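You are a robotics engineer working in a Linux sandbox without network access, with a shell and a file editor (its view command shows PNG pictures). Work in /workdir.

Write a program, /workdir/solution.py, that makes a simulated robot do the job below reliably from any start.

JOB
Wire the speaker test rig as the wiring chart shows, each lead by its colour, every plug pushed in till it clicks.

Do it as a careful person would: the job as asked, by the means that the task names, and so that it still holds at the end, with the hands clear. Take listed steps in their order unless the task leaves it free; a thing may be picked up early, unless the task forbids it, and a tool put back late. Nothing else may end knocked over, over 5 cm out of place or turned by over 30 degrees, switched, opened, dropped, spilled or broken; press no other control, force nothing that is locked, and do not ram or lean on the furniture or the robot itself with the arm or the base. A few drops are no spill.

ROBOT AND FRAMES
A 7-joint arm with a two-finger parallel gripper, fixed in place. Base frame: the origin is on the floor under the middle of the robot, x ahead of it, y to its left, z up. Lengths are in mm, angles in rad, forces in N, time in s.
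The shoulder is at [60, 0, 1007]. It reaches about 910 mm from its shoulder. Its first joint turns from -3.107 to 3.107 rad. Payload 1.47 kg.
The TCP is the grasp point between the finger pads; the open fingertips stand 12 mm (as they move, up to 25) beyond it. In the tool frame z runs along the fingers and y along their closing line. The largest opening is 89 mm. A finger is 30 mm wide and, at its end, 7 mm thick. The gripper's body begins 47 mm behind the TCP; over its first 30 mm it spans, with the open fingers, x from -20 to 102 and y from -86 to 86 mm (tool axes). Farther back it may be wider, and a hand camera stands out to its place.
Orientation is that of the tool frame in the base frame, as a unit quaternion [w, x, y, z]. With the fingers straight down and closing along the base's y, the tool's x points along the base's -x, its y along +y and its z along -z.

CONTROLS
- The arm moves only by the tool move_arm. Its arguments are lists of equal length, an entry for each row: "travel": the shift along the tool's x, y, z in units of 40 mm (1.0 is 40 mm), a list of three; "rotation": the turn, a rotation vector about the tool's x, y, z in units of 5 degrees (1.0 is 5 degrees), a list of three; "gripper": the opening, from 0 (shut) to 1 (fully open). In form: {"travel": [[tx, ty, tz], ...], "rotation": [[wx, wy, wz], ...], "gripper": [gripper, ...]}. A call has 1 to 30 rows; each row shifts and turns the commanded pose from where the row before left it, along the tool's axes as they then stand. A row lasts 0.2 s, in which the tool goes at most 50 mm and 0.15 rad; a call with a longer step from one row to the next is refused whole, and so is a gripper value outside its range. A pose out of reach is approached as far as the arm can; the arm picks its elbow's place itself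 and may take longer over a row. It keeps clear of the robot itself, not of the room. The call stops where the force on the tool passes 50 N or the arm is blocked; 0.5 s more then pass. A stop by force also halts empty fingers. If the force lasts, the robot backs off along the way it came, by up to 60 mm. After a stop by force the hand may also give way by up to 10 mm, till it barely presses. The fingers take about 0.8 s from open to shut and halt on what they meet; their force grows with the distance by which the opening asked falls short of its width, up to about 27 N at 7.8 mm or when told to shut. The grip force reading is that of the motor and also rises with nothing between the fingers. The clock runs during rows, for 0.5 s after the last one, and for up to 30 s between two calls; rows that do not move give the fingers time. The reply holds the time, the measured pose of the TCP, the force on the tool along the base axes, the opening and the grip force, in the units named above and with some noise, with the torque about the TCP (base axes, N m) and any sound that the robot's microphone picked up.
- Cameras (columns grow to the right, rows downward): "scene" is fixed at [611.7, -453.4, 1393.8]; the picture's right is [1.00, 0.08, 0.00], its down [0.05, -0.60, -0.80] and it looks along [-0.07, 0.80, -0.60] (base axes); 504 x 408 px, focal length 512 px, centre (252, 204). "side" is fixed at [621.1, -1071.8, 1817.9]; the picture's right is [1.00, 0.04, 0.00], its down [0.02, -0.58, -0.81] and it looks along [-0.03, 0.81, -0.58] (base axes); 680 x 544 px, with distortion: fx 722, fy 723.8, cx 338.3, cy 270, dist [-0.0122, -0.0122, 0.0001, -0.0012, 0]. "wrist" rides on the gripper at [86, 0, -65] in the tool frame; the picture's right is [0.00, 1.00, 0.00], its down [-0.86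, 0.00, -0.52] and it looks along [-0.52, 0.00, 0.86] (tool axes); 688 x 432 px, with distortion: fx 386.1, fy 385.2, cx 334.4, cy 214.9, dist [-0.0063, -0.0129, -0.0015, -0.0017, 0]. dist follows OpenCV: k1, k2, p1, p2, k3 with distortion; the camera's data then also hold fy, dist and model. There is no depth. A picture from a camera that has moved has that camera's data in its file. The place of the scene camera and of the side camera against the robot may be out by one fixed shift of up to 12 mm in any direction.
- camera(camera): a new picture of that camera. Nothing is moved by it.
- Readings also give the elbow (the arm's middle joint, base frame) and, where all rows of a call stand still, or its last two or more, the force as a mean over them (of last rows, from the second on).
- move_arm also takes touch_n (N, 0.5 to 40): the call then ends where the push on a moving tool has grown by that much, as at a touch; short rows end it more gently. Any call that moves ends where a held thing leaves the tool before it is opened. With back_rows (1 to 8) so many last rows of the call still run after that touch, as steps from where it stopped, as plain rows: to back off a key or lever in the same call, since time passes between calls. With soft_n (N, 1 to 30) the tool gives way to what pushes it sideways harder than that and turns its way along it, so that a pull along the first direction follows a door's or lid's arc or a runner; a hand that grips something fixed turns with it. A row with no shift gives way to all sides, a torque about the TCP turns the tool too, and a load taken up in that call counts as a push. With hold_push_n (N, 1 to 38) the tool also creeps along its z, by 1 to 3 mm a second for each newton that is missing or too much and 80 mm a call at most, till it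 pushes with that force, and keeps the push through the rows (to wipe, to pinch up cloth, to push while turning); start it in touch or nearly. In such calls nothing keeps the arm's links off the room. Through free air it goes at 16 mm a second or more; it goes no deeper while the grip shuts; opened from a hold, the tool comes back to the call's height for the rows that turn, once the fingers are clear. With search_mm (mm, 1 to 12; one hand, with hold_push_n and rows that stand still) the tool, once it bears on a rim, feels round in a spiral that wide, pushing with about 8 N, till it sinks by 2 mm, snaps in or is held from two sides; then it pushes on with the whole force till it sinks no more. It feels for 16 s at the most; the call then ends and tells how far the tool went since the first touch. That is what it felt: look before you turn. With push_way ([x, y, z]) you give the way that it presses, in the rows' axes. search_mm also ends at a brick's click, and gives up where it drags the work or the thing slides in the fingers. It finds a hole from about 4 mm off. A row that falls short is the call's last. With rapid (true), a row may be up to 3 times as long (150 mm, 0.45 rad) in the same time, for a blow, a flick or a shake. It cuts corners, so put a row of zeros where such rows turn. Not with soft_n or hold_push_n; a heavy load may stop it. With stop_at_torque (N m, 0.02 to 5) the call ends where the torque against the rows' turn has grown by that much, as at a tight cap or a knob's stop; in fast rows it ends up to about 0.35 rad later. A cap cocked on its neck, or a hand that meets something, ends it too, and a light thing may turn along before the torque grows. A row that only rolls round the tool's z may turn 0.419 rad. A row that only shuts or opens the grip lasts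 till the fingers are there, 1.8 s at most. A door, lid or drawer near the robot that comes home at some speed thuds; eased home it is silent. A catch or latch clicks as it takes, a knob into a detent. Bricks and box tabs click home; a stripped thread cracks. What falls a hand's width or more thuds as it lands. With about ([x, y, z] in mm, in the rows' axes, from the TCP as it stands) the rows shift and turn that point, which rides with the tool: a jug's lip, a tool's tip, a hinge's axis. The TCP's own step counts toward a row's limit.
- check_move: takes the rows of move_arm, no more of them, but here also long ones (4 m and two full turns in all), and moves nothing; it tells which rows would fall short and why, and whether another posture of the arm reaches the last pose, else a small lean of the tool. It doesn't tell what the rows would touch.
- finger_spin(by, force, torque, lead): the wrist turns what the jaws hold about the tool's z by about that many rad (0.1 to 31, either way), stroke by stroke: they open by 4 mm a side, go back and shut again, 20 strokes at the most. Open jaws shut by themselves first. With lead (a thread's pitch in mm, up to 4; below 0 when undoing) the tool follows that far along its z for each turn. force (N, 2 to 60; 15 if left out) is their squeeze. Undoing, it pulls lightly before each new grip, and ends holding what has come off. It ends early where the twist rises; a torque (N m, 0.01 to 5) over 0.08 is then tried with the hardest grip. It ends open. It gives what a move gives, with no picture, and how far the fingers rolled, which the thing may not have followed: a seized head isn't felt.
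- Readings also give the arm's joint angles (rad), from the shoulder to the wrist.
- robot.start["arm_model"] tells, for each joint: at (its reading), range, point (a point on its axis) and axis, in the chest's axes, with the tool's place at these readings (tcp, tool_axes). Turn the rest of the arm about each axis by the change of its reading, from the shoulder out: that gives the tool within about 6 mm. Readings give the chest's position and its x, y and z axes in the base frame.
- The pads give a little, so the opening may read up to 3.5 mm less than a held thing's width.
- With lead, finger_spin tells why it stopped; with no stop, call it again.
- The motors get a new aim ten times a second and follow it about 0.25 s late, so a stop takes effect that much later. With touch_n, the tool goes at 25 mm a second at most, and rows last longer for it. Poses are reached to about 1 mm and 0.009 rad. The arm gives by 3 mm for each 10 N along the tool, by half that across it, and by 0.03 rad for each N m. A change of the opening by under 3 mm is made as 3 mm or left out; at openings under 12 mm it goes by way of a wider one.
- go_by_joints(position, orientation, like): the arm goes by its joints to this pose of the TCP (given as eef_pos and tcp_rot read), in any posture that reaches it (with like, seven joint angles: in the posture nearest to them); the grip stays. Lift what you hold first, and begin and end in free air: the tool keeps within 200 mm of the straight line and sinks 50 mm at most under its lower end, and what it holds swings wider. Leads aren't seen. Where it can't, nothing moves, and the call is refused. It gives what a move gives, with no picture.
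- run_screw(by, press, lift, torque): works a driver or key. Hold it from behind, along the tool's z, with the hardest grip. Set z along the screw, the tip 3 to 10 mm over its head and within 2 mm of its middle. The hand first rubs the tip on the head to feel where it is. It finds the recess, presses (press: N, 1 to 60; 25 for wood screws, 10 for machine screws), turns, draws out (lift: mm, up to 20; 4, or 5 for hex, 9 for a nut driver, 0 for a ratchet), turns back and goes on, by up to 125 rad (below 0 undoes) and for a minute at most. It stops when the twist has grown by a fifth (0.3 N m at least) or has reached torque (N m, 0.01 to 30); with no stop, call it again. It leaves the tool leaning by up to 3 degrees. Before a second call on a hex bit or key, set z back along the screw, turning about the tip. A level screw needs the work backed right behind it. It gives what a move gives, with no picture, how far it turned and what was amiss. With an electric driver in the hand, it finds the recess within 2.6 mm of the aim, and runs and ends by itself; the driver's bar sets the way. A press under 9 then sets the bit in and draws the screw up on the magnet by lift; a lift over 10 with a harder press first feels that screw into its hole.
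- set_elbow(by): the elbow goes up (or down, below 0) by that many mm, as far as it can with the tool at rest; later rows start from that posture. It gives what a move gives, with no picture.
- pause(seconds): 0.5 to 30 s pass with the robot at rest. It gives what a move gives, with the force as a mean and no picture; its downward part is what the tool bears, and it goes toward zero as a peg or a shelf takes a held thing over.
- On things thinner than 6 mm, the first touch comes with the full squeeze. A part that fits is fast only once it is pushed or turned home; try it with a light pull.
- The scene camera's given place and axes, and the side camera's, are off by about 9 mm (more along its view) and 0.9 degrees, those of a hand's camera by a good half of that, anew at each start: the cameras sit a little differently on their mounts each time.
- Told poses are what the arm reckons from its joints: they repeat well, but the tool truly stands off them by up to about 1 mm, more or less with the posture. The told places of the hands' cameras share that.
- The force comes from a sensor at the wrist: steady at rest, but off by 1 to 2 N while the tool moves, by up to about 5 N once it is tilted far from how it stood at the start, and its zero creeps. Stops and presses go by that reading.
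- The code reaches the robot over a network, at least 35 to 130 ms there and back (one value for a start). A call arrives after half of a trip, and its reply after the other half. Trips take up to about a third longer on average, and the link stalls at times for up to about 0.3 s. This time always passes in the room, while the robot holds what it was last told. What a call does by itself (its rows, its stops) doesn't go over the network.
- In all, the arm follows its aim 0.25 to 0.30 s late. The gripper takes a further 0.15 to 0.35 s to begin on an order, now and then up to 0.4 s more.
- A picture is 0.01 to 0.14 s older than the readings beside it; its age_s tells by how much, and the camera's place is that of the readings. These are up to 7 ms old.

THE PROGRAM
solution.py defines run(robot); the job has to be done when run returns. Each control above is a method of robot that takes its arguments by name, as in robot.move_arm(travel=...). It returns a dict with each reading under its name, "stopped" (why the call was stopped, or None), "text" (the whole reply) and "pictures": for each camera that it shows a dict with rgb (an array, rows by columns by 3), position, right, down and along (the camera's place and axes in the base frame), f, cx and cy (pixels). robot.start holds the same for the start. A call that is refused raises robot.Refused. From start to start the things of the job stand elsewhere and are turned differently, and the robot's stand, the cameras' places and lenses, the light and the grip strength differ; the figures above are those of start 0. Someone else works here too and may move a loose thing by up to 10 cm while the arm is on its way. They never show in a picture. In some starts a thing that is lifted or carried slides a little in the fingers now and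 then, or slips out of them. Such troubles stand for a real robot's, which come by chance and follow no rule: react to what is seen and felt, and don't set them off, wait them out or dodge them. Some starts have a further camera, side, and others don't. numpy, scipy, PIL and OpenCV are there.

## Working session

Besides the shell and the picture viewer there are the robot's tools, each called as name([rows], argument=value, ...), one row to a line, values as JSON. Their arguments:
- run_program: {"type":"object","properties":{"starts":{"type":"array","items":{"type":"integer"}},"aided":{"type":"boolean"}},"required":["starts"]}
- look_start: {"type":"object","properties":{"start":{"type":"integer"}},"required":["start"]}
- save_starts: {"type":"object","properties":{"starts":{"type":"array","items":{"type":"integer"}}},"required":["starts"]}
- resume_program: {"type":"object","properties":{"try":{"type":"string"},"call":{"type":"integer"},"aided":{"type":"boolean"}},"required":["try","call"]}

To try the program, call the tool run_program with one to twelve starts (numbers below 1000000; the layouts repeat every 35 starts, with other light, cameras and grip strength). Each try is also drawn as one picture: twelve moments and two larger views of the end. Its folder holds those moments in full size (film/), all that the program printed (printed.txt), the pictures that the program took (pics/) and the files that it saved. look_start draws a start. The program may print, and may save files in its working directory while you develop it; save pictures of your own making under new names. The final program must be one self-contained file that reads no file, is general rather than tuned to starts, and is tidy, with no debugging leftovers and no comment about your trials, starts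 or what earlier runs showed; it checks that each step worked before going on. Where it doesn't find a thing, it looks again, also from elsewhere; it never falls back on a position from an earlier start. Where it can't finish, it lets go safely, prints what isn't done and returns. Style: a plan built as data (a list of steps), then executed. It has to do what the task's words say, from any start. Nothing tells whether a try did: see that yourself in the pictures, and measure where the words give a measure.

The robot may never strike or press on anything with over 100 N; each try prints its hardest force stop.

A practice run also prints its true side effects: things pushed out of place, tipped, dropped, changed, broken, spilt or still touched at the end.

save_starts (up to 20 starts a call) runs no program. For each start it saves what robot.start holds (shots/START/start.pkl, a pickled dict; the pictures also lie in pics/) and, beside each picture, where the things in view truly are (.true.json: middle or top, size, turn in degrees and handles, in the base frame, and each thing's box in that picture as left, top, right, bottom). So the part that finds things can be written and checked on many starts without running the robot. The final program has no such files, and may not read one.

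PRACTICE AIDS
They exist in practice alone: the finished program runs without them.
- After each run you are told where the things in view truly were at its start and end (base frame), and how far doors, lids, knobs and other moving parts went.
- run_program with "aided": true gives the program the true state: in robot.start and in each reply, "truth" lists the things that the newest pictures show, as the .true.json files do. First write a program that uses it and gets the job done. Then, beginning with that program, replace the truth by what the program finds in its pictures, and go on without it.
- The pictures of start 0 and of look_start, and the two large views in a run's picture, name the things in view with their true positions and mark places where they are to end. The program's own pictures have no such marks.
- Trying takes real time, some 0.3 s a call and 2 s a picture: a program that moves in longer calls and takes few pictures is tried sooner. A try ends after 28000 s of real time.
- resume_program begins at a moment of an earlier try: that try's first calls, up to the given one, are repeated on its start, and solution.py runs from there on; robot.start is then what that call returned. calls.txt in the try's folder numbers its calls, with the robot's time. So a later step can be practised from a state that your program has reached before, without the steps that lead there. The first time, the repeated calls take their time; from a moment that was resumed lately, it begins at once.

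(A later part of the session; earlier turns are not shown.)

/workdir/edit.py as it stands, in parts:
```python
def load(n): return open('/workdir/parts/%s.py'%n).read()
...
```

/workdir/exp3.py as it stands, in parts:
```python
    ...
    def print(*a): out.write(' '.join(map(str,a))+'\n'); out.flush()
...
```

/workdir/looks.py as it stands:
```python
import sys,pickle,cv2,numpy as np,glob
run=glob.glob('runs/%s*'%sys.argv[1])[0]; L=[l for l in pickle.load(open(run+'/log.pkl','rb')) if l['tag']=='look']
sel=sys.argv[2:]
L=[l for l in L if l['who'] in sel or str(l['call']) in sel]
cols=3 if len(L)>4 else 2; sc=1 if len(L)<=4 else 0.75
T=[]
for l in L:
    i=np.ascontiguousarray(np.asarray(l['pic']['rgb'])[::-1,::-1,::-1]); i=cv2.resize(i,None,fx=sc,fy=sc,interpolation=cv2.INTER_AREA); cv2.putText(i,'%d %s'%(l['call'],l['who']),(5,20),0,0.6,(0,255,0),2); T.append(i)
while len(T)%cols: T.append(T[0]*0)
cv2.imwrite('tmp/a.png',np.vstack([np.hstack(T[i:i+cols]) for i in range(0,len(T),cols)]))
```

run_program(starts=[13,1059,1064,1067,1068,1069,1070,1071])

```text
start 13: the program ran to its end; ended at 579 s after 403 calls; force stops 0; side effects: none; picture: runs/019_start13/film.png
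truly, at the start (base frame, mm): white lead middle [551.0, 33.0, 746.0]; white plug middle [608.0, 104.0, 747.0], turned -53.0 degrees; white plug middle [636.0, 76.0, 747.0], turned -49.0 degrees; yellow lead middle [406.0, 170.0, 743.0]; yellow plug middle [420.0, 264.0, 747.0], turned -25.0 degrees; yellow plug middle [469.0, 241.0, 747.0], turned -25.0 degrees; blue lead middle [634.0, -87.0, 743.0]; blue plug middle [656.0, 5.0, 747.0], turned -30.0 degrees; blue plug middle [703.0, -22.0, 747.0], turned -30.0 degrees; red lead middle [488.0, 68.0, 744.0]; red plug middle [523.0, 159.0, 747.0], turned -37.0 degrees; red plug middle [563.0, 122.0, 747.0], turned -36.0 degrees
truly, at the end (base frame, mm): white lead middle [440.0, 243.0, 757.0]; white plug middle [477.0, 330.0, 774.0], turned -45.0 degrees; white plug middle [526.0, 280.0, 774.0], turned -45.0 degrees; yellow lead middle [513.0, 166.0, 764.0]; yellow plug middle [557.0, 251.0, 774.0], turned -45.0 degrees; yellow plug middle [597.0, 209.0, 774.0], turned -45.0 degrees; blue lead middle [603.0, 81.0, 757.0]; blue plug middle [626.0, 180.0, 774.0], turned -45.0 degrees; blue plug middle [700.0, 106.0, 774.0], turned -45.0 degrees; red lead middle [651.0, 40.0, 759.0]; red plug middle [656.0, 152.0, 774.0], turned -45.0 degrees; red plug middle [765.0, 42.0, 774.0], turned -45.0 degrees
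something lies across the blue plug

start 1059: the program ran to its end; ended at 510 s after 347 calls; force stops 0; side effects: none; picture: runs/019_start1059/film.png
truly, at the start (base frame, mm): white lead middle [563.0, -27.0, 743.0]; white plug middle [619.0, 51.0, 747.0], turned -51.0 degrees; white plug middle [650.0, 8.0, 747.0], turned -52.0 degrees; yellow lead middle [458.0, 96.0, 743.0]; yellow plug middle [488.0, 187.0, 747.0], turned -35.0 degrees; yellow plug middle [532.0, 156.0, 747.0], turned -35.0 degrees; blue lead middle [664.0, -146.0, 743.0]; blue plug middle [703.0, -60.0, 747.0], turned -41.0 degrees; blue plug middle [744.0, -96.0, 747.0], turned -41.0 degrees; red lead middle [502.0, 26.0, 743.0]; red plug middle [549.0, 109.0, 747.0], turned -45.0 degrees; red plug middle [586.0, 70.0, 747.0], turned -47.0 degrees
truly, at the end (base frame, mm): white lead middle [439.0, 172.0, 757.0]; white plug middle [476.0, 259.0, 774.0], turned -45.0 degrees; white plug middle [527.0, 210.0, 774.0], turned -45.0 degrees; yellow lead middle [513.0, 95.0, 765.0]; yellow plug middle [556.0, 179.0, 774.0], turned -45.0 degrees; yellow plug middle [597.0, 139.0, 774.0], turned -45.0 degrees; blue lead middle [602.0, 11.0, 757.0]; blue plug middle [626.0, 110.0, 774.0], turned -45.0 degrees; blue plug middle [699.0, 35.0, 774.0], turned -45.0 degrees; red lead middle [652.0, -30.0, 760.0]; red plug middle [656.0, 81.0, 774.0], turned -45.0 degrees; red plug middle [765.0, -29.0, 774.0], turned -45.0 degrees

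start 1064: the program ran to its end; ended at 547 s after 373 calls; force stops 0; side effects: none; picture: runs/019_start1064/film.png
truly, at the start (base frame, mm): white lead middle [492.0, 92.0, 743.0]; white plug middle [533.0, 178.0, 747.0], turned -42.0 degrees; white plug middle [573.0, 143.0, 747.0], turned -41.0 degrees; yellow lead middle [339.0, 282.0, 743.0]; yellow plug middle [409.0, 346.0, 747.0], turned -64.0 degrees; yellow plug middle [433.0, 298.0, 747.0], turned -64.0 degrees; blue lead middle [619.0, 54.0, 743.0]; blue plug middle [681.0, 126.0, 747.0], turned -57.0 degrees; blue plug middle [710.0, 81.0, 747.0], turned -57.0 degrees; red lead middle [428.0, 205.0, 743.0]; red plug middle [490.0, 277.0, 747.0], turned -57.0 degrees; red plug middle [519.0, 232.0, 747.0], turned -57.0 degrees; duster middle [406.0, 631.0, 759.0], its own corners [[500.0, 670.0, 741.0], [440.0, 570.0, 741.0], [331.0, 644.0, 748.0], [411.0, 707.0, 751.0]], 18% lying open
truly, at the end (base frame, mm): white lead middle [405.0, 348.0, 757.0]; white plug middle [441.0, 436.0, 774.0], turned -45.0 degrees; white plug middle [491.0, 385.0, 774.0], turned -45.0 degrees; yellow lead middle [477.0, 272.0, 765.0]; yellow plug middle [521.0, 356.0, 774.0], turned -45.0 degrees; yellow plug middle [561.0, 315.0, 774.0], turned -45.0 degrees; blue lead middle [567.0, 188.0, 757.0]; blue plug middle [590.0, 286.0, 774.0], turned -45.0 degrees; blue plug middle [665.0, 213.0, 774.0], turned -45.0 degrees; red lead middle [616.0, 146.0, 760.0]; red plug middle [620.0, 258.0, 774.0], turned -45.0 degrees; red plug middle [730.0, 148.0, 774.0], turned -45.0 degrees

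start 1067: the program ran to its end; ended at 188 s after 133 calls; force stops 0; side effects: none; picture: runs/019_start1067/film.png
truly, at the start (base frame, mm): white lead middle [523.0, 5.0, 746.0]; white plug middle [539.0, 99.0, 747.0], turned -27.0 degrees; white plug middle [588.0, 74.0, 747.0], turned -25.0 degrees; yellow lead middle [354.0, 213.0, 743.0]; yellow plug middle [419.0, 283.0, 747.0], turned -59.0 degrees; yellow plug middle [446.0, 237.0, 747.0], turned -59.0 degrees; blue lead middle [573.0, -50.0, 744.0]; blue plug middle [617.0, 33.0, 747.0], turned -46.0 degrees; blue plug middle [656.0, -5.0, 747.0], turned -43.0 degrees; red lead middle [433.0, 135.0, 743.0]; red plug middle [490.0, 210.0, 747.0], turned -54.0 degrees; red plug middle [522.0, 166.0, 747.0], turned -54.0 degrees
truly, at the end (base frame, mm): white lead middle [298.0, 280.0, 745.0]; white plug middle [265.0, 387.0, 747.0], turned 5.0 degrees; white plug middle [363.0, 347.0, 748.0], turned -22.0 degrees; yellow lead middle [357.0, 208.0, 743.0]; yellow plug middle [417.0, 282.0, 747.0], turned -55.0 degrees; yellow plug middle [447.0, 236.0, 747.0], turned -57.0 degrees; blue lead middle [614.0, 85.0, 774.0]; blue plug middle [587.0, 171.0, 750.0], turned -149.0 degrees; blue plug middle [664.0, 142.0, 774.0], turned 135.0 degrees; red lead middle [433.0, 135.0, 743.0]; red plug middle [490.0, 210.0, 747.0], turned -54.0 degrees; red plug middle [522.0, 166.0, 747.0], turned -54.0 degrees; wiring chart middle [727.0, 429.0, 873.0], turned -58.0 degrees
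the blue plug is out of reach
the blue plug is out of reach
the blue plug is out of reach
the blue plug is out of reach
the blue plug is out of reach

start 1068: the program ran to its end; ended at 753 s after 523 calls; force stops 0; side effects: none; picture: runs/019_start1068/film.png
truly, at the start (base frame, mm): white lead middle [485.0, 80.0, 743.0]; white plug middle [523.0, 167.0, 747.0], turned -40.0 degrees; white plug middle [564.0, 132.0, 747.0], turned -40.0 degrees; yellow lead middle [356.0, 274.0, 743.0]; yellow plug middle [399.0, 359.0, 747.0], turned -44.0 degrees; yellow plug middle [438.0, 322.0, 747.0], turned -44.0 degrees; blue lead middle [590.0, 12.0, 743.0]; blue plug middle [618.0, 103.0, 747.0], turned -34.0 degrees; blue plug middle [663.0, 73.0, 747.0], turned -34.0 degrees; red lead middle [431.0, 143.0, 743.0]; red plug middle [456.0, 234.0, 747.0], turned -32.0 degrees; red plug middle [502.0, 206.0, 747.0], turned -32.0 degrees
truly, at the end (base frame, mm): white lead middle [391.0, 259.0, 749.0]; white plug middle [411.0, 298.0, 763.0], turned -51.0 degrees; white plug middle [456.0, 351.0, 774.0], turned -45.0 degrees; yellow lead middle [442.0, 237.0, 764.0]; yellow plug middle [486.0, 321.0, 774.0], turned -45.0 degrees; yellow plug middle [526.0, 280.0, 774.0], turned -45.0 degrees; blue lead middle [532.0, 153.0, 757.0]; blue plug middle [555.0, 251.0, 774.0], turned -45.0 degrees; blue plug middle [629.0, 177.0, 774.0], turned -45.0 degrees; red lead middle [582.0, 110.0, 759.0]; red plug middle [585.0, 222.0, 774.0], turned -45.0 degrees; red plug middle [695.0, 113.0, 774.0], turned -45.0 degrees; duster middle [371.0, 596.0, 759.0], its own corners [[465.0, 634.0, 741.0], [405.0, 534.0, 741.0], [296.0, 609.0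, 748.0], [376.0, 672.0, 751.0]], 18% lying open
the plug is not in its socket
the pin did not enter the socket
the white plug is askew in the fingers
the white plug is askew in the fingers
the white plug is askew in the fingers

start 1069: the program ran to its end; ended at 408 s after 278 calls; force stops 0; side effects: none; picture: runs/019_start1069/film.png
truly, at the start (base frame, mm): white lead middle [538.0, 132.0, 743.0]; white plug middle [599.0, 205.0, 747.0], turned -56.0 degrees; white plug middle [629.0, 160.0, 747.0], turned -56.0 degrees; yellow lead middle [397.0, 348.0, 743.0]; yellow plug middle [449.0, 428.0, 747.0], turned -49.0 degrees; yellow plug middle [484.0, 387.0, 747.0], turned -49.0 degrees; blue lead middle [689.0, 49.0, 743.0]; blue plug middle [693.0, 144.0, 747.0], turned -18.0 degrees; blue plug middle [744.0, 127.0, 747.0], turned -18.0 degrees; red lead middle [460.0, 237.0, 743.0]; red plug middle [527.0, 304.0, 747.0], turned -62.0 degrees; red plug middle [553.0, 257.0, 747.0], turned -62.0 degrees; duster middle [442.0, 667.0, 759.0], its own corners [[535.0, 705.0, 741.0], [476.0, 605.0, 741.0], [366.0, 679.0, 748.0], [447.0, 743.0, 751.0]], 18% lying open
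truly, at the end (base frame, mm): white lead middle [323.0, 391.0, 745.0]; white plug middle [322.0, 493.0, 747.0], turned -15.0 degrees; white plug middle [410.0, 444.0, 748.0], turned -43.0 degrees; yellow lead middle [397.0, 348.0, 743.0]; yellow plug middle [449.0, 428.0, 747.0], turned -49.0 degrees; yellow plug middle [484.0, 387.0, 747.0], turned -49.0 degrees; blue lead middle [603.0, 224.0, 757.0]; blue plug middle [626.0, 322.0, 774.0], turned -45.0 degrees; blue plug middle [700.0, 249.0, 774.0], turned -45.0 degrees; red lead middle [650.0, 181.0, 759.0]; red plug middle [656.0, 293.0, 774.0], turned -45.0 degrees; red plug middle [763.0, 181.0, 774.0], turned -45.0 degrees; duster middle [442.0, 667.0, 759.0], its own corners [[535.0, 705.0, 741.0], [476.0, 605.0, 741.0], [366.0, 679.0, 748.0], [447.0, 743.0, 751.0]], 18% lying open
the plug is not in its socket
no loose red plug was found
no loose red plug was found
no loose red plug was found
no loose red plug was found

start 1070: the program ran to its end; ended at 557 s after 393 calls; force stops 0; side effects: none; picture: runs/019_start1070/film.png
truly, at the start (base frame, mm): white lead middle [600.0, 100.0, 743.0]; white plug middle [646.0, 183.0, 747.0], turned -45.0 degrees; white plug middle [684.0, 144.0, 747.0], turned -45.0 degrees; yellow lead middle [472.0, 254.0, 743.0]; yellow plug middle [507.0, 343.0, 747.0], turned -38.0 degrees; yellow plug middle [550.0, 309.0, 747.0], turned -38.0 degrees; blue lead middle [635.0, 18.0, 743.0]; blue plug middle [704.0, 83.0, 747.0], turned -63.0 degrees; blue plug middle [728.0, 35.0, 747.0], turned -63.0 degrees; red lead middle [547.0, 167.0, 743.0]; red plug middle [572.0, 259.0, 747.0], turned -32.0 degrees; red plug middle [618.0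, 230.0, 747.0], turned -32.0 degrees
truly, at the end (base frame, mm): white lead middle [475.0, 349.0, 758.0]; white plug middle [512.0, 436.0, 774.0], turned -45.0 degrees; white plug middle [562.0, 386.0, 774.0], turned -45.0 degrees; yellow lead middle [548.0, 271.0, 764.0]; yellow plug middle [591.0, 356.0, 774.0], turned -45.0 degrees; yellow plug middle [633.0, 316.0, 774.0], turned -45.0 degrees; blue lead middle [639.0, 188.0, 757.0]; blue plug middle [662.0, 287.0, 774.0], turned -45.0 degrees; blue plug middle [736.0, 213.0, 774.0], turned -45.0 degrees; red lead middle [686.0, 146.0, 760.0]; red plug middle [691.0, 258.0, 774.0], turned -45.0 degrees; red plug middle [800.0, 147.0, 774.0], turned -45.0 degrees
something lies across the blue plug
something lies across the blue plug

start 1071: the program ran to its end; ended at 532 s after 352 calls; force stops 0; side effects: none; picture: runs/019_start1071/film.png
truly, at the start (base frame, mm): white lead middle [628.0, -48.0, 743.0]; white plug middle [640.0, 47.0, 747.0], turned -24.0 degrees; white plug middle [688.0, 24.0, 747.0], turned -22.0 degrees; yellow lead middle [422.0, 176.0, 743.0]; yellow plug middle [468.0, 259.0, 747.0], turned -45.0 degrees; yellow plug middle [506.0, 221.0, 747.0], turned -45.0 degrees; blue lead middle [670.0, -97.0, 745.0]; blue plug middle [733.0, -27.0, 747.0], turned -58.0 degrees; blue plug middle [762.0, -73.0, 747.0], turned -58.0 degrees; red lead middle [500.0, 47.0, 743.0]; red plug middle [540.0, 134.0, 747.0], turned -41.0 degrees; red plug middle [580.0, 98.0, 747.0], turned -41.0 degrees
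truly, at the end (base frame, mm): white lead middle [476.0, 207.0, 757.0]; white plug middle [511.0, 294.0, 774.0], turned -45.0 degrees; white plug middle [562.0, 245.0, 774.0], turned -45.0 degrees; yellow lead middle [549.0, 131.0, 764.0]; yellow plug middle [592.0, 215.0, 774.0], turned -45.0 degrees; yellow plug middle [633.0, 175.0, 774.0], turned -45.0 degrees; blue lead middle [638.0, 47.0, 757.0]; blue plug middle [662.0, 146.0, 774.0], turned -45.0 degrees; blue plug middle [735.0, 71.0, 774.0], turned -45.0 degrees; red lead middle [686.0, 4.0, 760.0]; red plug middle [690.0, 116.0, 774.0], turned -45.0 degrees; red plug middle [800.0, 7.0, 774.0], turned -46.0 degrees; wiring chart middle [812.0, 345.0, 873.0], turned -56.0 degrees
```

```bash
cd /workdir && sed -n 2,22p runs/019_start1067/log.txt | grep -v 'in plug_in' | cut -c1-150; echo ==68;  grep -A45 'plug_in white -1' runs/019_start1068/log.txt | grep -v 'in plug_in' | head -48 | cut -c1-150; echo ==69; grep -A12 'plug_in red 0 7' runs/019_start1069/log.txt | head -14| cut -c1-150; grep -h inspect runs/019*/log.txt | awk '{printf "%s ",$4}'
```

```text
park white -1 -240 call 32 t 33.8
  found (44,-119,7 h17 p0)0.99 (96,-102,7 h19 p0)1.00 | true
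  took at [ 105.6 -127.9   29.9] 13.9 27.9 side 1 skew 0
plug_in blue -1 6 140 call 60 t 85.2
  found (187,-78,7 h-45 p0)1.00 (201,-117,7 h-94 p0)0.86 | true
  ! combed [ 174.6 -114.3   29.8] [ 0.  -0.1  0. ]
  took at [ 174.5 -114.4   29.8] 13.9 28.1 side -1 skew 0
  held tip-nom [-0.4  1.   0.7] p-3 sock [ 0.2 -0.  -0.1]
  pushed True [105.3 -27.1  56.7] gave [0.5 0.2] [3, 3, 6, 10, 10, 9, 8]
plug_in blue 0 4 call 111 t 166.6
  found (24,-37,7 h78 p0)0.88 | true
recover call 115 t 170.1
plug_in blue 0 4 call 117 t 172.5
  found (25,-38,7 h80 p0)0.90 | true
recover call 119 t 173.9
plug_in blue 0 4 call 121 t 176.6
  found (25,-38,7 h80 p0)0.88 | true
recover call 123 t 177.7
==68
plug_in white -1 1 call 282 t 435.0
  found (-349,-117,7 h51 p0)1.00 (-255,-67,7 h29 p0)0.93 | true
  took at [-243.6  -86.4   28.6] 13.9 27.2 side -1 skew 0
  held tip-nom [ 1.  -1.4 -6.3] p9 sock [ 0.6 -0.   0.9]
  pushed False [-140.5  -24.8   52.4] gave [-0.4 -1.7] [17, 14, 14, 17, 19, 22, 26, 28, 32, 25]
push_from_behind [459.5 354.4 774.1] call 327 t 502.1
   ! push_from_behind call 330 [-139.3  -54.3   56.1] stopped in row 1: the held thing left the tool; the commande  
  pushed False [-139.8  -47.1   56.8] gave [-0.5  0.7] [0, -1, 1, 2, 4, 6, 6]
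  TROUBLE in push_from_behind the plug is not in its socket
recover call 336 t 515.3
plug_in white -1 1 call 338 t 518.1
  found (-300,-119,7 h73 p0)1.00 | true
  took at [-275.2 -127.7   28.5] 13.6 28.4 side 1 skew 0
  held tip-nom [-0.7 -1.5 11.3] p-12 sock [0. 0. 0.]
  held tip-nom [-1.4  0.5  7.5] p-11 sock [0. 0. 0.]
   ! enter call 382 [-138.7  -67.8   50.3]   snap
   ! enter call 384 [-137.7  -64.3   52.2] stopped in row 3: the force on the tool changed by as much a  
   ! enter call 388 [-138.3  -48.6   61.3] stopped in row 12: the force on the tool changed by as much   
   ! enter call 392 [-135.9  -52.5   59. ] stopped in row 9: the force on the tool changed by as much a  
   ! enter call 396 [-135.9  -56.    57.3] stopped in row 6: the force on the tool changed by as much a  
   ! enter call 400 [-135.6  -57.5   56.2] stopped in row 4: the force on the tool changed by as much a  
   ! enter call 404 [-139.4  -57.3   57.8] stopped in row 4: the force on the tool changed by as much a  
   ! enter call 407 [-142.   -52.9   59.9] stopped in row 8: the force on the tool changed by as much a  
recover call 408 t 609.1
plug_in white -1 1 call 412 t 614.9
  found (-132,-63,7 h-12 p0)1.00 | true
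  took at [-137.1  -84.6   28.9] 13.6 28.3 side -1 skew 8
  TROUBLE in see_held the white plug is askew in the fingers
recover call 453 t 669.6
plug_in white -1 1 call 457 t 676.1
  found (-139,-63,7 h-3 p0)1.00 | true
  took at [-136.5  -86.5   29. ] 13.6 27.9 side -1 skew 0
  TROUBLE in see_held the white plug is askew in the fingers
recover call 486 t 706.6
plug_in white -1 1 call 490 t 713.4
  found (-134,-63,7 h-7 p0)1.00 | true
  took at [-135.9  -86.6   28.9] 13.6 28.4 side -1 skew 0
  TROUBLE in see_held the white plug is askew in the fingers
recover call 519 t 745.7
end; filled {6: 'blue', 4: 'blue', 5: 'red', 7: 'red', 3: 'yellow', 2: 'yellow'} calls 524
==69
plug_in red 0 7 call 169 t 271.6
  found (167,-94,7 h-54 p0)1.00 | true
  took at [ 146.5 -109.5   28.7] 14.0 27.9 side 1 skew 0
  held tip-nom [ 0.5  0.4 -1.9] p1 sock [-0.1  0.   0.3]
  pushed False [195.9 -23.2  55.4] gave [ 0.3 -0.5] [9, 16, 21, 22, 24, 20, 19, 20, 21, 16]
push_from_behind [768.7 188.2 773.4] call 200 t 318.6
   ! push_from_behind call 203 [193.7 -54.8  56.5] stopped in row 3: the held thing left the tool; the commande  
  pushed False [194.9 -47.7  57.8] gave [1.2 1.3] [0, 2, 2, 2, 3, 3]
  TROUBLE in push_from_behind the plug is not in its socket
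  TROUBLE in plug_in the plug is not in its socket
recover call 208 t 331.7
plug_in red 0 7 call 210 t 334.6
  TROUBLE in survey no loose red plug was found
  TROUBLE in plug_in no loose red plug was found
-0.6 -2.1 -1.2 -0.9 -0.4 -1.4 0.3 -1.7 -0.1 -1.1 -1.5 -1.2 -0.5 -1.0 -1.0 -2.0 -2.8 -1.5 -0.5 -1.8 -1.2 -1.1 -0.9 0.7 -0.4 -0.9 -1.7 -1.8 -1.6 -0.3 -1.2 -2.2 -2.1 -1.0 -2.0 -1.0 -0.4 -1.4 0.1 -0.6 
```

```bash
cd /workdir && python3 - <<'E'
import pickle
for s in (1067,1068,1069):
    L=pickle.load(open(f'runs/019_start{s}/log.pkl','rb'))
    print(s,[(l['call'],l['who'][:3]) for l in L if l['tag']=='look' and l['call']>36][:70 if s==1068 else 12 if s==1067 else 0])
E
python3 looks.py 019_start1067 survey hover see_held; python3 - <<'E'
import cv2
a=cv2.imread('/workdir/tmp/a.png'); cv2.imwrite('/workdir/tmp/a.png',a[:648])
E
```

```text
1067 [(40, 'hov'), (64, 'sur'), (78, 'hov'), (99, 'see'), (115, 'sur'), (119, 'sur'), (123, 'sur'), (127, 'sur'), (131, 'sur')]
1068 [(39, 'cal'), (43, 'sur'), (47, 'hov'), (71, 'sur'), (74, 'hov'), (91, 'see'), (106, 'sur'), (110, 'hov'), (119, 'see'), (136, 'sur'), (141, 'hov'), (160, 'see'), (178, 'sur'), (182, 'hov'), (192, 'see'), (218, 'sur'), (223, 'hov'), (233, 'see'), (251, 'sur'), (256, 'hov'), (267, 'see'), (286, 'sur'), (301, 'hov'), (310, 'see'), (341, 'sur'), (343, 'sur'), (345, 'sur'), (347, 'sur'), (349, 'sur'), (351, 'sur'), (353, 'sur'), (368, 'hov'), (379, 'see'), (381, 'see'), (416, 'sur'), (418, 'sur'), (420, 'sur'), (424, 'sur'), (426, 'sur'), (429, 'sur'), (431, 'sur'), (444, 'hov'), (453, 'see'), (461, 'sur'), (463, 'sur'), (465, 'sur'), (467, 'sur'), (469, 'sur'), (472, 'sur'), (474, 'sur'), (477, 'hov'), (486, 'see'), (494, 'sur'), (496, 'sur'), (498, 'sur'), (500, 'sur'), (502, 'sur'), (505, 'sur'), (507, 'sur'),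 (510, 'hov'), (519, 'see')]
1069 []
```

View /workdir/tmp/a.png

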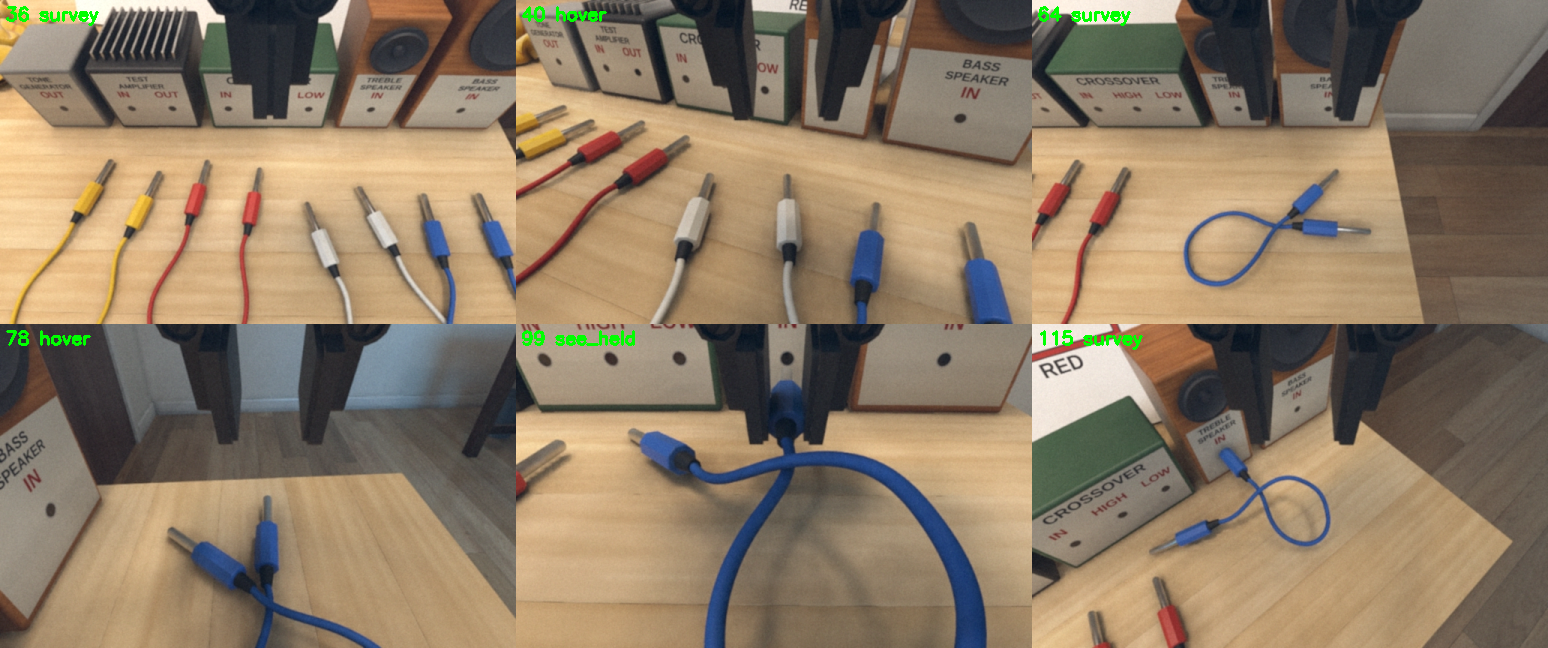

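```bash
cd /workdir && python3 - <<'E'
import json,glob,numpy as np,pickle,cv2
np.set_printoptions(suppress=True,precision=1,linewidth=200)
T=[]
for s in range(35):
    Z={}
    for f in glob.glob(f'/workdir/shots/{s}/**/*scene*.true.json',recursive=True):
        d=json.load(open(f)); 
        for t in (d if isinstance(d,list) else d.get('things',d.get('truth',[]))):
            if t['name'].endswith(' lead'): Z[t['name'][:-5]]=t
    z={k:(v.get('centre') or v.get('middle'))[2] for k,v in Z.items()}
    if max(z.values())>743.5:
        print(s,{k:v for k,v in z.items() if v>743.5})
        k=max(z,key=z.get); b=[v for kk,v in Z[k].items() if 'box' in kk][0]; cx,cy=int((b[0]+b[2])/2),int((b[1]+b[3])/2)
        i=cv2.imread(glob.glob(f'/workdir/shots/{s}/**/*scene.png',recursive=True)[0]); i=cv2.copyMakeBorder(i,70,70,70,70,0)[cy+15:cy+125,cx+5:cx+135]
        i=cv2.resize(i,None,fx=3,fy=3,interpolation=cv2.INTER_CUBIC); cv2.putText(i,str(s),(5,20),0,0.7,(0,255,0),2); T.append(i)
while len(T)%4: T.append(T[0]*0)
cv2.imwrite('tmp/a.png',np.vstack([np.hstack(T[i:i+4]) for i in range(0,len(T),4)]))
L=pickle.load(open('runs/019_start1069/log.pkl','rb'))
for l in L:
    if l['tag']=='move' and (186<l['call']<207): print(l['call'],l['who'],l['at'],l['force'],l['opening'],(l['stopped'] or '')[:200])
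E
sed -n 200,204p runs/019_start1069/calls.txt | cut -c1-200
```

```text
4 {'yellow': 745.0}
6 {'red': 745.0}
7 {'yellow': 745.0}
13 {'white': 746.0, 'red': 744.0}
17 {'white': 746.0, 'blue': 744.0}
21 {'blue': 745.0}
22 {'blue': 745.0}
26 {'white': 745.0, 'blue': 744.0}
27 {'yellow': 745.0, 'red': 744.0}
28 {'yellow': 744.0, 'red': 744.0}
29 {'red': 745.0}
31 {'white': 744.0, 'red': 745.0}
32 {'blue': 744.0}
187 enter [196.1 -63.2  56.2] [-0.2 -0.  -0.1] 14.0 
188 enter [195.6 -46.2  55.9] [-0.7 -2.6  0.9] 14.0 
189 push_home [196.1 -44.2  55.6] [-2.  -7.3  0.4] 14.0 
190 push_home [196.  -40.3  55.5] [-1.5 -6.4  0.6] 14.0 
191 push_home [196.3 -38.4  55.5] [-2.9 -9.5  1.6] 14.0 
192 push_home [196.5 -37.7  55.4] [ -5.6 -16.4   3.9] 14.0 
193 push_home [196.7 -36.7  55.4] [ -6.3 -21.5   4.1] 14.0 
194 push_home [196.6 -34.2  55.6] [ -5.5 -22.5   2.8] 14.0 
195 push_home [196.3 -31.9  55.6] [ -5.3 -24.1   3. ] 14.0 
196 push_home [196.2 -26.4  55.5] [ -2.6 -19.6   0.7] 14.0 
197 push_home [196.2 -25.1  55.3] [ -2.  -19.5   0.7] 14.0 
198 push_home [195.8 -24.1  55.5] [ -1.9 -19.7   0.8] 14.0 
199 push_home [196.  -23.1  55.4] [ -2.3 -20.6   1.1] 14.0 
200 push_home [195.9 -23.2  55.4] [  0.4 -16.3  -0.3] 14.0 
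201 push_from_behind [195.8 -23.2  55.4] [ 0.1 -0.5  0.2] 19.6 
202 push_from_behind [191.5 -53.6  53.4] [1.8 0.9 0.4] 20.0 
203 push_from_behind [193.7 -54.8  56.5] [ 2.5 -1.   1.9] 9.2 stopped in row 3: the held thing left the tool; the commanded pose is now the measured one
204 push_home [194.  -52.4  57. ] [ 1.3 -2.5  2. ] 9.2 
205 push_home [194.5 -50.7  57.2] [ 1.6 -3.3  2.2] 9.2 
206 push_home [194.6 -49.5  57.5] [ 1.6 -3.4  2.5] 9.2 
200 318.6 s move_arm
201 320.9 s move_arm
202 323.1 s move_arm
203 325.1 s move_arm
204 326.5 s move_arm
```

View /workdir/tmp/a.png

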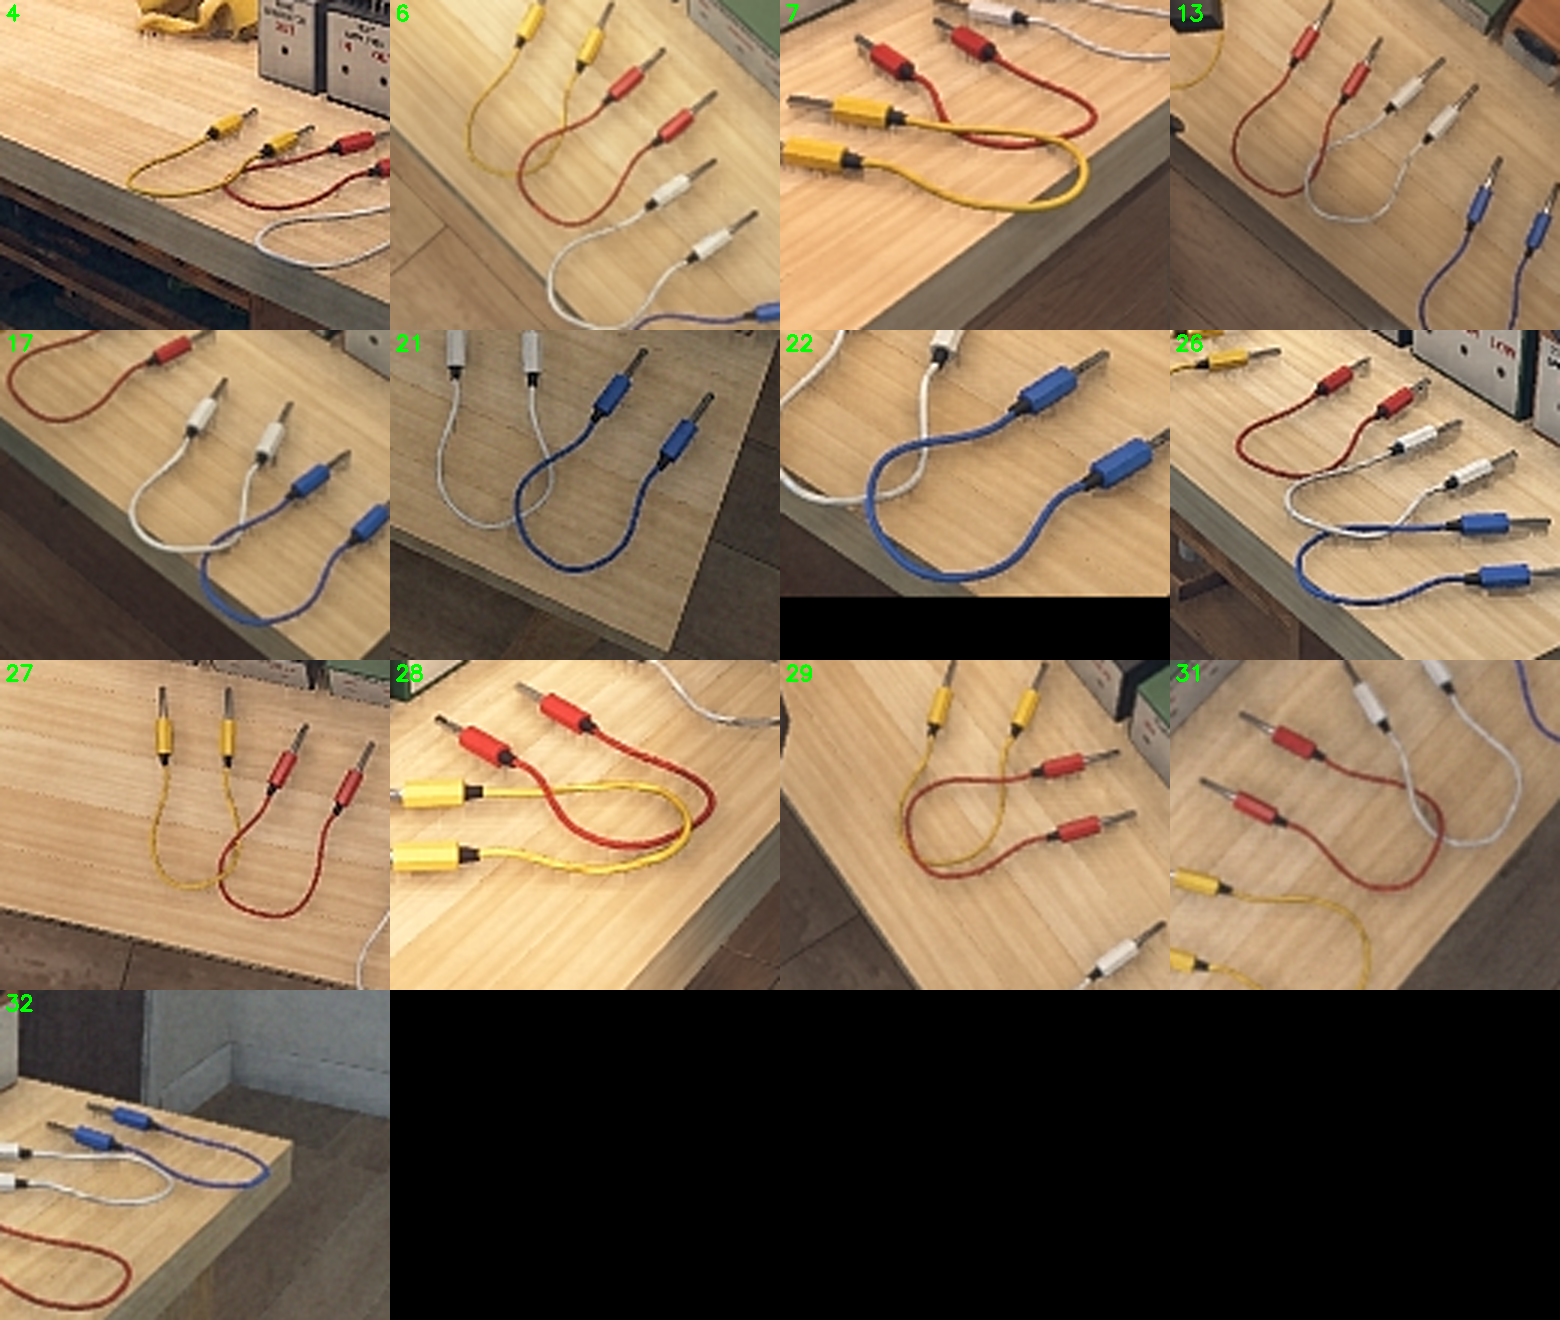

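```bash
cd /workdir && ls && wc -l parts/*.py && cat parts/p1_base.py
```

```text
__pycache__
build.sh
cam.py
devlib.py
edit.py
ev.py
evh.py
exp1.py
exp2.py
exp3.py
exp4.py
exp5.py
exp6.py
exp7.py
final.py
kin.py
looks.py
m1.py
mont.py
parts
parts_v1
pics
runs
shots
sm.sh
solution.py
start0
t1.py
t10.py
t11.py
t12.py
t13.py
t14.py
t2.py
t3.py
t4.py
t5.py
t6.py
t7.py
t8.py
t9.py
tmp
x_force.py
zoomheld.py
   52 parts/dev.py
   19 parts/dev2.py
  203 parts/p1_base.py
  162 parts/p2_rig.py
  182 parts/p3_plugs.py
  389 parts/p4_job.py
 1007 total
"""Wire the speaker test rig as its chart shows.

The hand camera is calibrated on the rig's sockets and on the fingertips. Each plug is then found, taken
by its flats, checked in the hand and pushed into its socket till it clicks.

Rig frame: u runs along the row of boxes to the right, v into their fronts, w up from the table.
Plug frame: s runs along the plug from the front of its body towards the tip. Lengths are in mm.
"""
import cv2
import numpy as np
from scipy import ndimage
from scipy.optimize import least_squares
from scipy.spatial.transform import Rotation

UP = np.array([0.0, 0.0, 1.0])
FULL_OPENING = 89.0
ELBOW_SWIVEL = np.radians(38)
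MAST = np.array([-91.0, 167.0])
BEFORE_MAST = 2.0

SOCKETS = ["tone generator OUT", "amplifier IN", "amplifier OUT", "crossover IN", "crossover HIGH",
           "crossover LOW", "treble speaker IN", "bass speaker IN"]
SOCKET_U = np.array([-211.4, -140.4, -98.4, -41.0, 0.0, 41.0, 104.5, 196.4])
SOCKET_HEIGHT = 33.0
SOCKET_RADIUS = 3.9
BOXES = [(-248.0, 68.0, 97.0), (68.0, 140.0, 138.0), (140.0, 254.0, 192.0)]
TABLE_RIGHT, TABLE_FRONT = 262.0, -238.0

PLUG_RADIUS = 7.0
PIN_LENGTH = 30.0
PIN = [(0.0, 3.1), (29.0, 3.1), (PIN_LENGTH, 2.2)]
BODY = [(-30.0, 6.3), (-29.3, PLUG_RADIUS), (-0.7, PLUG_RADIUS), (0.0, 6.3)]
CONE = [(-40.0, 2.9), (-30.0, 4.2)]
CONE_MIDDLE = -35.0

TILT = np.radians(22)
GRASP_BEHIND = 26.5
FINGER_AHEAD = 23.2
FINGER_BELOW = 28.4
FINGER_CORNER_BELOW = 17.2
HAND = np.array([(x, y * half_width, z) for xs, half_width, z in
                 (((-15, 15), 20, 24), ((-20, 20), 55, -25), ((-20, 102), 80, -47), ((-45, 115), 80, -80), ((-55, 55), 55, -150))
                 for x in np.linspace(*xs, 4) for y in np.linspace(-1, 1, 7)])
GRASP_OPENING = 24.0
FORK_OPENING = 9.0
COMB = 28.0
HANG = 311.0
CLEAR = 0.75
ENTRY_TRIES = [(radius * np.cos(angle), radius * np.sin(angle)) for radius, count in ((0.0, 1), (2.8, 6))
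               for angle in np.arange(count) * 2 * np.pi / count]


class Trouble(Exception):
    """A step did not work."""


def unit(vector):
    return vector / np.linalg.norm(vector, axis=-1, keepdims=True)


def turn(rotation_vector):
    return Rotation.from_rotvec(rotation_vector).as_matrix()


def turn_between(a, b):
    """The rotation vector, in a's axes, that takes orientation a to b."""
    return Rotation.from_matrix(a.T @ b).as_rotvec()


def direction(heading):
    return np.array([np.cos(heading), np.sin(heading), 0.0])


def wrap(angle):
    return (angle + np.pi) % (2 * np.pi) - np.pi


def hand_axes(heading, tilt, roll=0.0):
    """The tool pointing down, its fingers tilted ahead along the heading, the camera behind them."""
    ahead = direction(heading)
    z = ahead * np.sin(tilt) - UP * np.cos(tilt)
    y = np.cross(UP, ahead)
    return turn(ahead * roll) @ np.column_stack([np.cross(y, z), y, z])


class Joints:
    """The arm's model: where joint angles put the tool, and which angles give a pose."""

    def __init__(self, start):
        model = start["arm_model"]
        self.chest = np.array(start["chest position"], float)
        self.frame = np.array(start["chest axes"], float).T
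        self.at, self.limits = np.array(model["at"]), np.array(model["range"])
        self.points, self.spindles = np.array(model["point"]), unit(np.array(model["axis"]))
        self.tcp, self.tool_axes = np.array(model["tcp"]), np.array(model["tool_axes"]).T

    def forward(self, angles):
        """The tool's place and axes, and a point on each joint's axis."""
        axes, shift, pivots = self.frame, self.chest, []
        for point, spin in zip(self.points, turn(self.spindles * (angles - self.at)[:, None])):
            pivots.append(axes @ point + shift)
            axes, shift = axes @ spin, axes @ (point - spin @ point) + shift
        return axes @ self.tcp + shift, axes @ self.tool_axes, pivots

    def strain(self, angles, pivots, side):
        """What speaks against a posture: joints near their ends, a straight wrist, the elbow near the mast."""
        line = unit(pivots[4] - pivots[1])
        left, upper_arm = unit(np.cross(UP, line)), pivots[3] - pivots[1]
        swivel = np.arctan2(upper_arm @ left, upper_arm @ np.cross(line, left))
        room = np.minimum(angles - self.limits[:, 0], self.limits[:, 1] - angles)
        to_mast = min(np.linalg.norm((pivots[1] + share * upper_arm)[:2] - MAST) for share in (0.7, 0.85, 1.0))
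        return np.r_[0.3 * (swivel - ELBOW_SWIVEL * side), 3 * np.maximum(0, 0.4 - room),
                     max(0, 0.5 - angles[5]), max(0, 135 - to_mast) / 20, 2 * max(0, 0.35 - angles[1])]

    def solve(self, place, axes, side):
        """The easiest posture for this pose with the elbow out to the left (1) or right (-1), and its strain."""
        def misses(angles):
            tcp, tool_axes, pivots = self.forward(angles)
            return np.r_[(tcp - place) / 5, 40 * turn_between(tool_axes, axes), self.strain(angles, pivots, side)]

        bearing = np.arctan2(*(place - self.points[0] - self.chest)[1::-1])
        seed = np.array([bearing + 0.7 * side, 0.75, -side, 2.0, 1.2 * side, 0.7, 2.2 * side])
        low, high = self.limits[:, 0] + 0.03, np.r_[BEFORE_MAST, self.limits[1:, 1] - 0.03]
        fit = least_squares(misses, np.clip(seed, low + 0.1, high - 0.1), bounds=(low, high), max_nfev=60, ftol=1e-4)
        reached = np.abs(fit.fun[:6]).max() < 0.5 and fit.x[6] * side > -0.5
        return fit.x, np.linalg.norm(fit.fun) if reached else np.inf

    def route(self, first, last):
        """Sets of angles that lead from the first to the last, with the tool on a straight line."""
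        ends = self.forward(first)[0], self.forward(last)[0]
        hops = max(1, int(np.ceil(np.abs(last - first).max() / 0.7)))
        route = []
        for share in np.arange(1, hops + 1) / hops:
            even, place = first + share * (last - first), ends[0] + share * (ends[1] - ends[0])
            route.append(least_squares(lambda angles: np.r_[(self.forward(angles)[0] - place) / 20, angles - even],
                                       even, max_nfev=10).x)
        return route


class Arm:
    """Moves the tool to poses given in the base frame, and keeps the latest readings."""

    def __init__(self, robot):
        self.robot = robot
        self.joints = Joints(robot.start)
        self.side, self.clicks = 1, 0
        self.note(robot.start)
        self.grip = min(1.0, robot.start["opening"] / FULL_OPENING)

    def note(self, reply):
        w, x, y, z = reply["tcp_rot"]
        self.reply = reply
        self.clicks += "snap" in reply.get("heard", "")
        self.place = np.array(reply["eef_pos"], float)
        self.axes = Rotation.from_quat([x, y, z, w]).as_matrix()
        self.angles = np.array(reply["joint angles"], float)
        return reply

    def move(self, place=None, axes=None, opening=None, step=30.0, rest=0, smooth=False, **options):
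        """A straight move in rows of about step mm, then so many rows at rest."""
        shift = np.zeros(3) if place is None else place - self.place
        spin = np.zeros(3) if axes is None else turn_between(self.axes, axes)
        if opening is not None:
            self.grip = opening / FULL_OPENING
        count = int(np.clip(np.ceil(max(np.linalg.norm(shift) / step, np.linalg.norm(spin) / 0.09)), 1, 30 - rest))
        done = (1 - np.cos(np.linspace(0, np.pi, count + 1))) / 2 if smooth else np.linspace(0, 1, count + 1)
        shares = np.r_[np.diff(done), np.zeros(rest)]
        travel = [((self.axes @ turn(spin * so_far)).T @ shift * share / 40.0).tolist()
                  for so_far, share in zip(np.r_[done, np.ones(rest)], shares)]
        rotation = (shares[:, None] * spin / np.radians(5.0)).tolist()
        return self.note(self.robot.move_arm(travel=travel, rotation=rotation, gripper=[self.grip] * len(shares), **options))

    def shift(self, by, **options):
        return self.move(self.place + by, **options)

    def force(self):
        return np.array(self.reply.get("mean force", self.reply["wrist_force"]), float)

    def hop(self, place, axes, angles):
        x, y, z, w = Rotation.from_matrix(axes).as_quat().tolist()
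        try:
            self.note(self.robot.go_by_joints(position=place.tolist(), orientation=[w, x, y, z], like=angles.tolist()))
        except self.robot.Refused:
            return False
        return True

    def go(self, place, axes):
        """Go through free air by the joints, in short hops along the straight line, to an easy posture."""
        goal, _ = self.joints.solve(place, axes, self.side)
        for angles in self.joints.route(self.angles, goal)[:-1]:
            self.hop(*self.joints.forward(angles)[:2], angles)
        if not self.hop(place, axes, goal):
            self.move(place, axes)
        return self.is_at(place, axes)

    def glide(self, place, axes):
        """Go so softly that a hanging lead does not swing. Where the arm is cramped it goes by its joints."""
        if max(self.joints.solve(*pose, self.side)[1] for pose in ((self.place, self.axes), (place, axes))) < 0.4:
            self.move(place, axes, step=min(12.0, np.linalg.norm(place - self.place) / 14 + 0.1), smooth=True)
        return self.go(place, axes)

    def is_at(self, place, axes):
        return np.linalg.norm(self.place - place) < 5 and np.linalg.norm(turn_between(self.axes, axes)) < 0.05
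```

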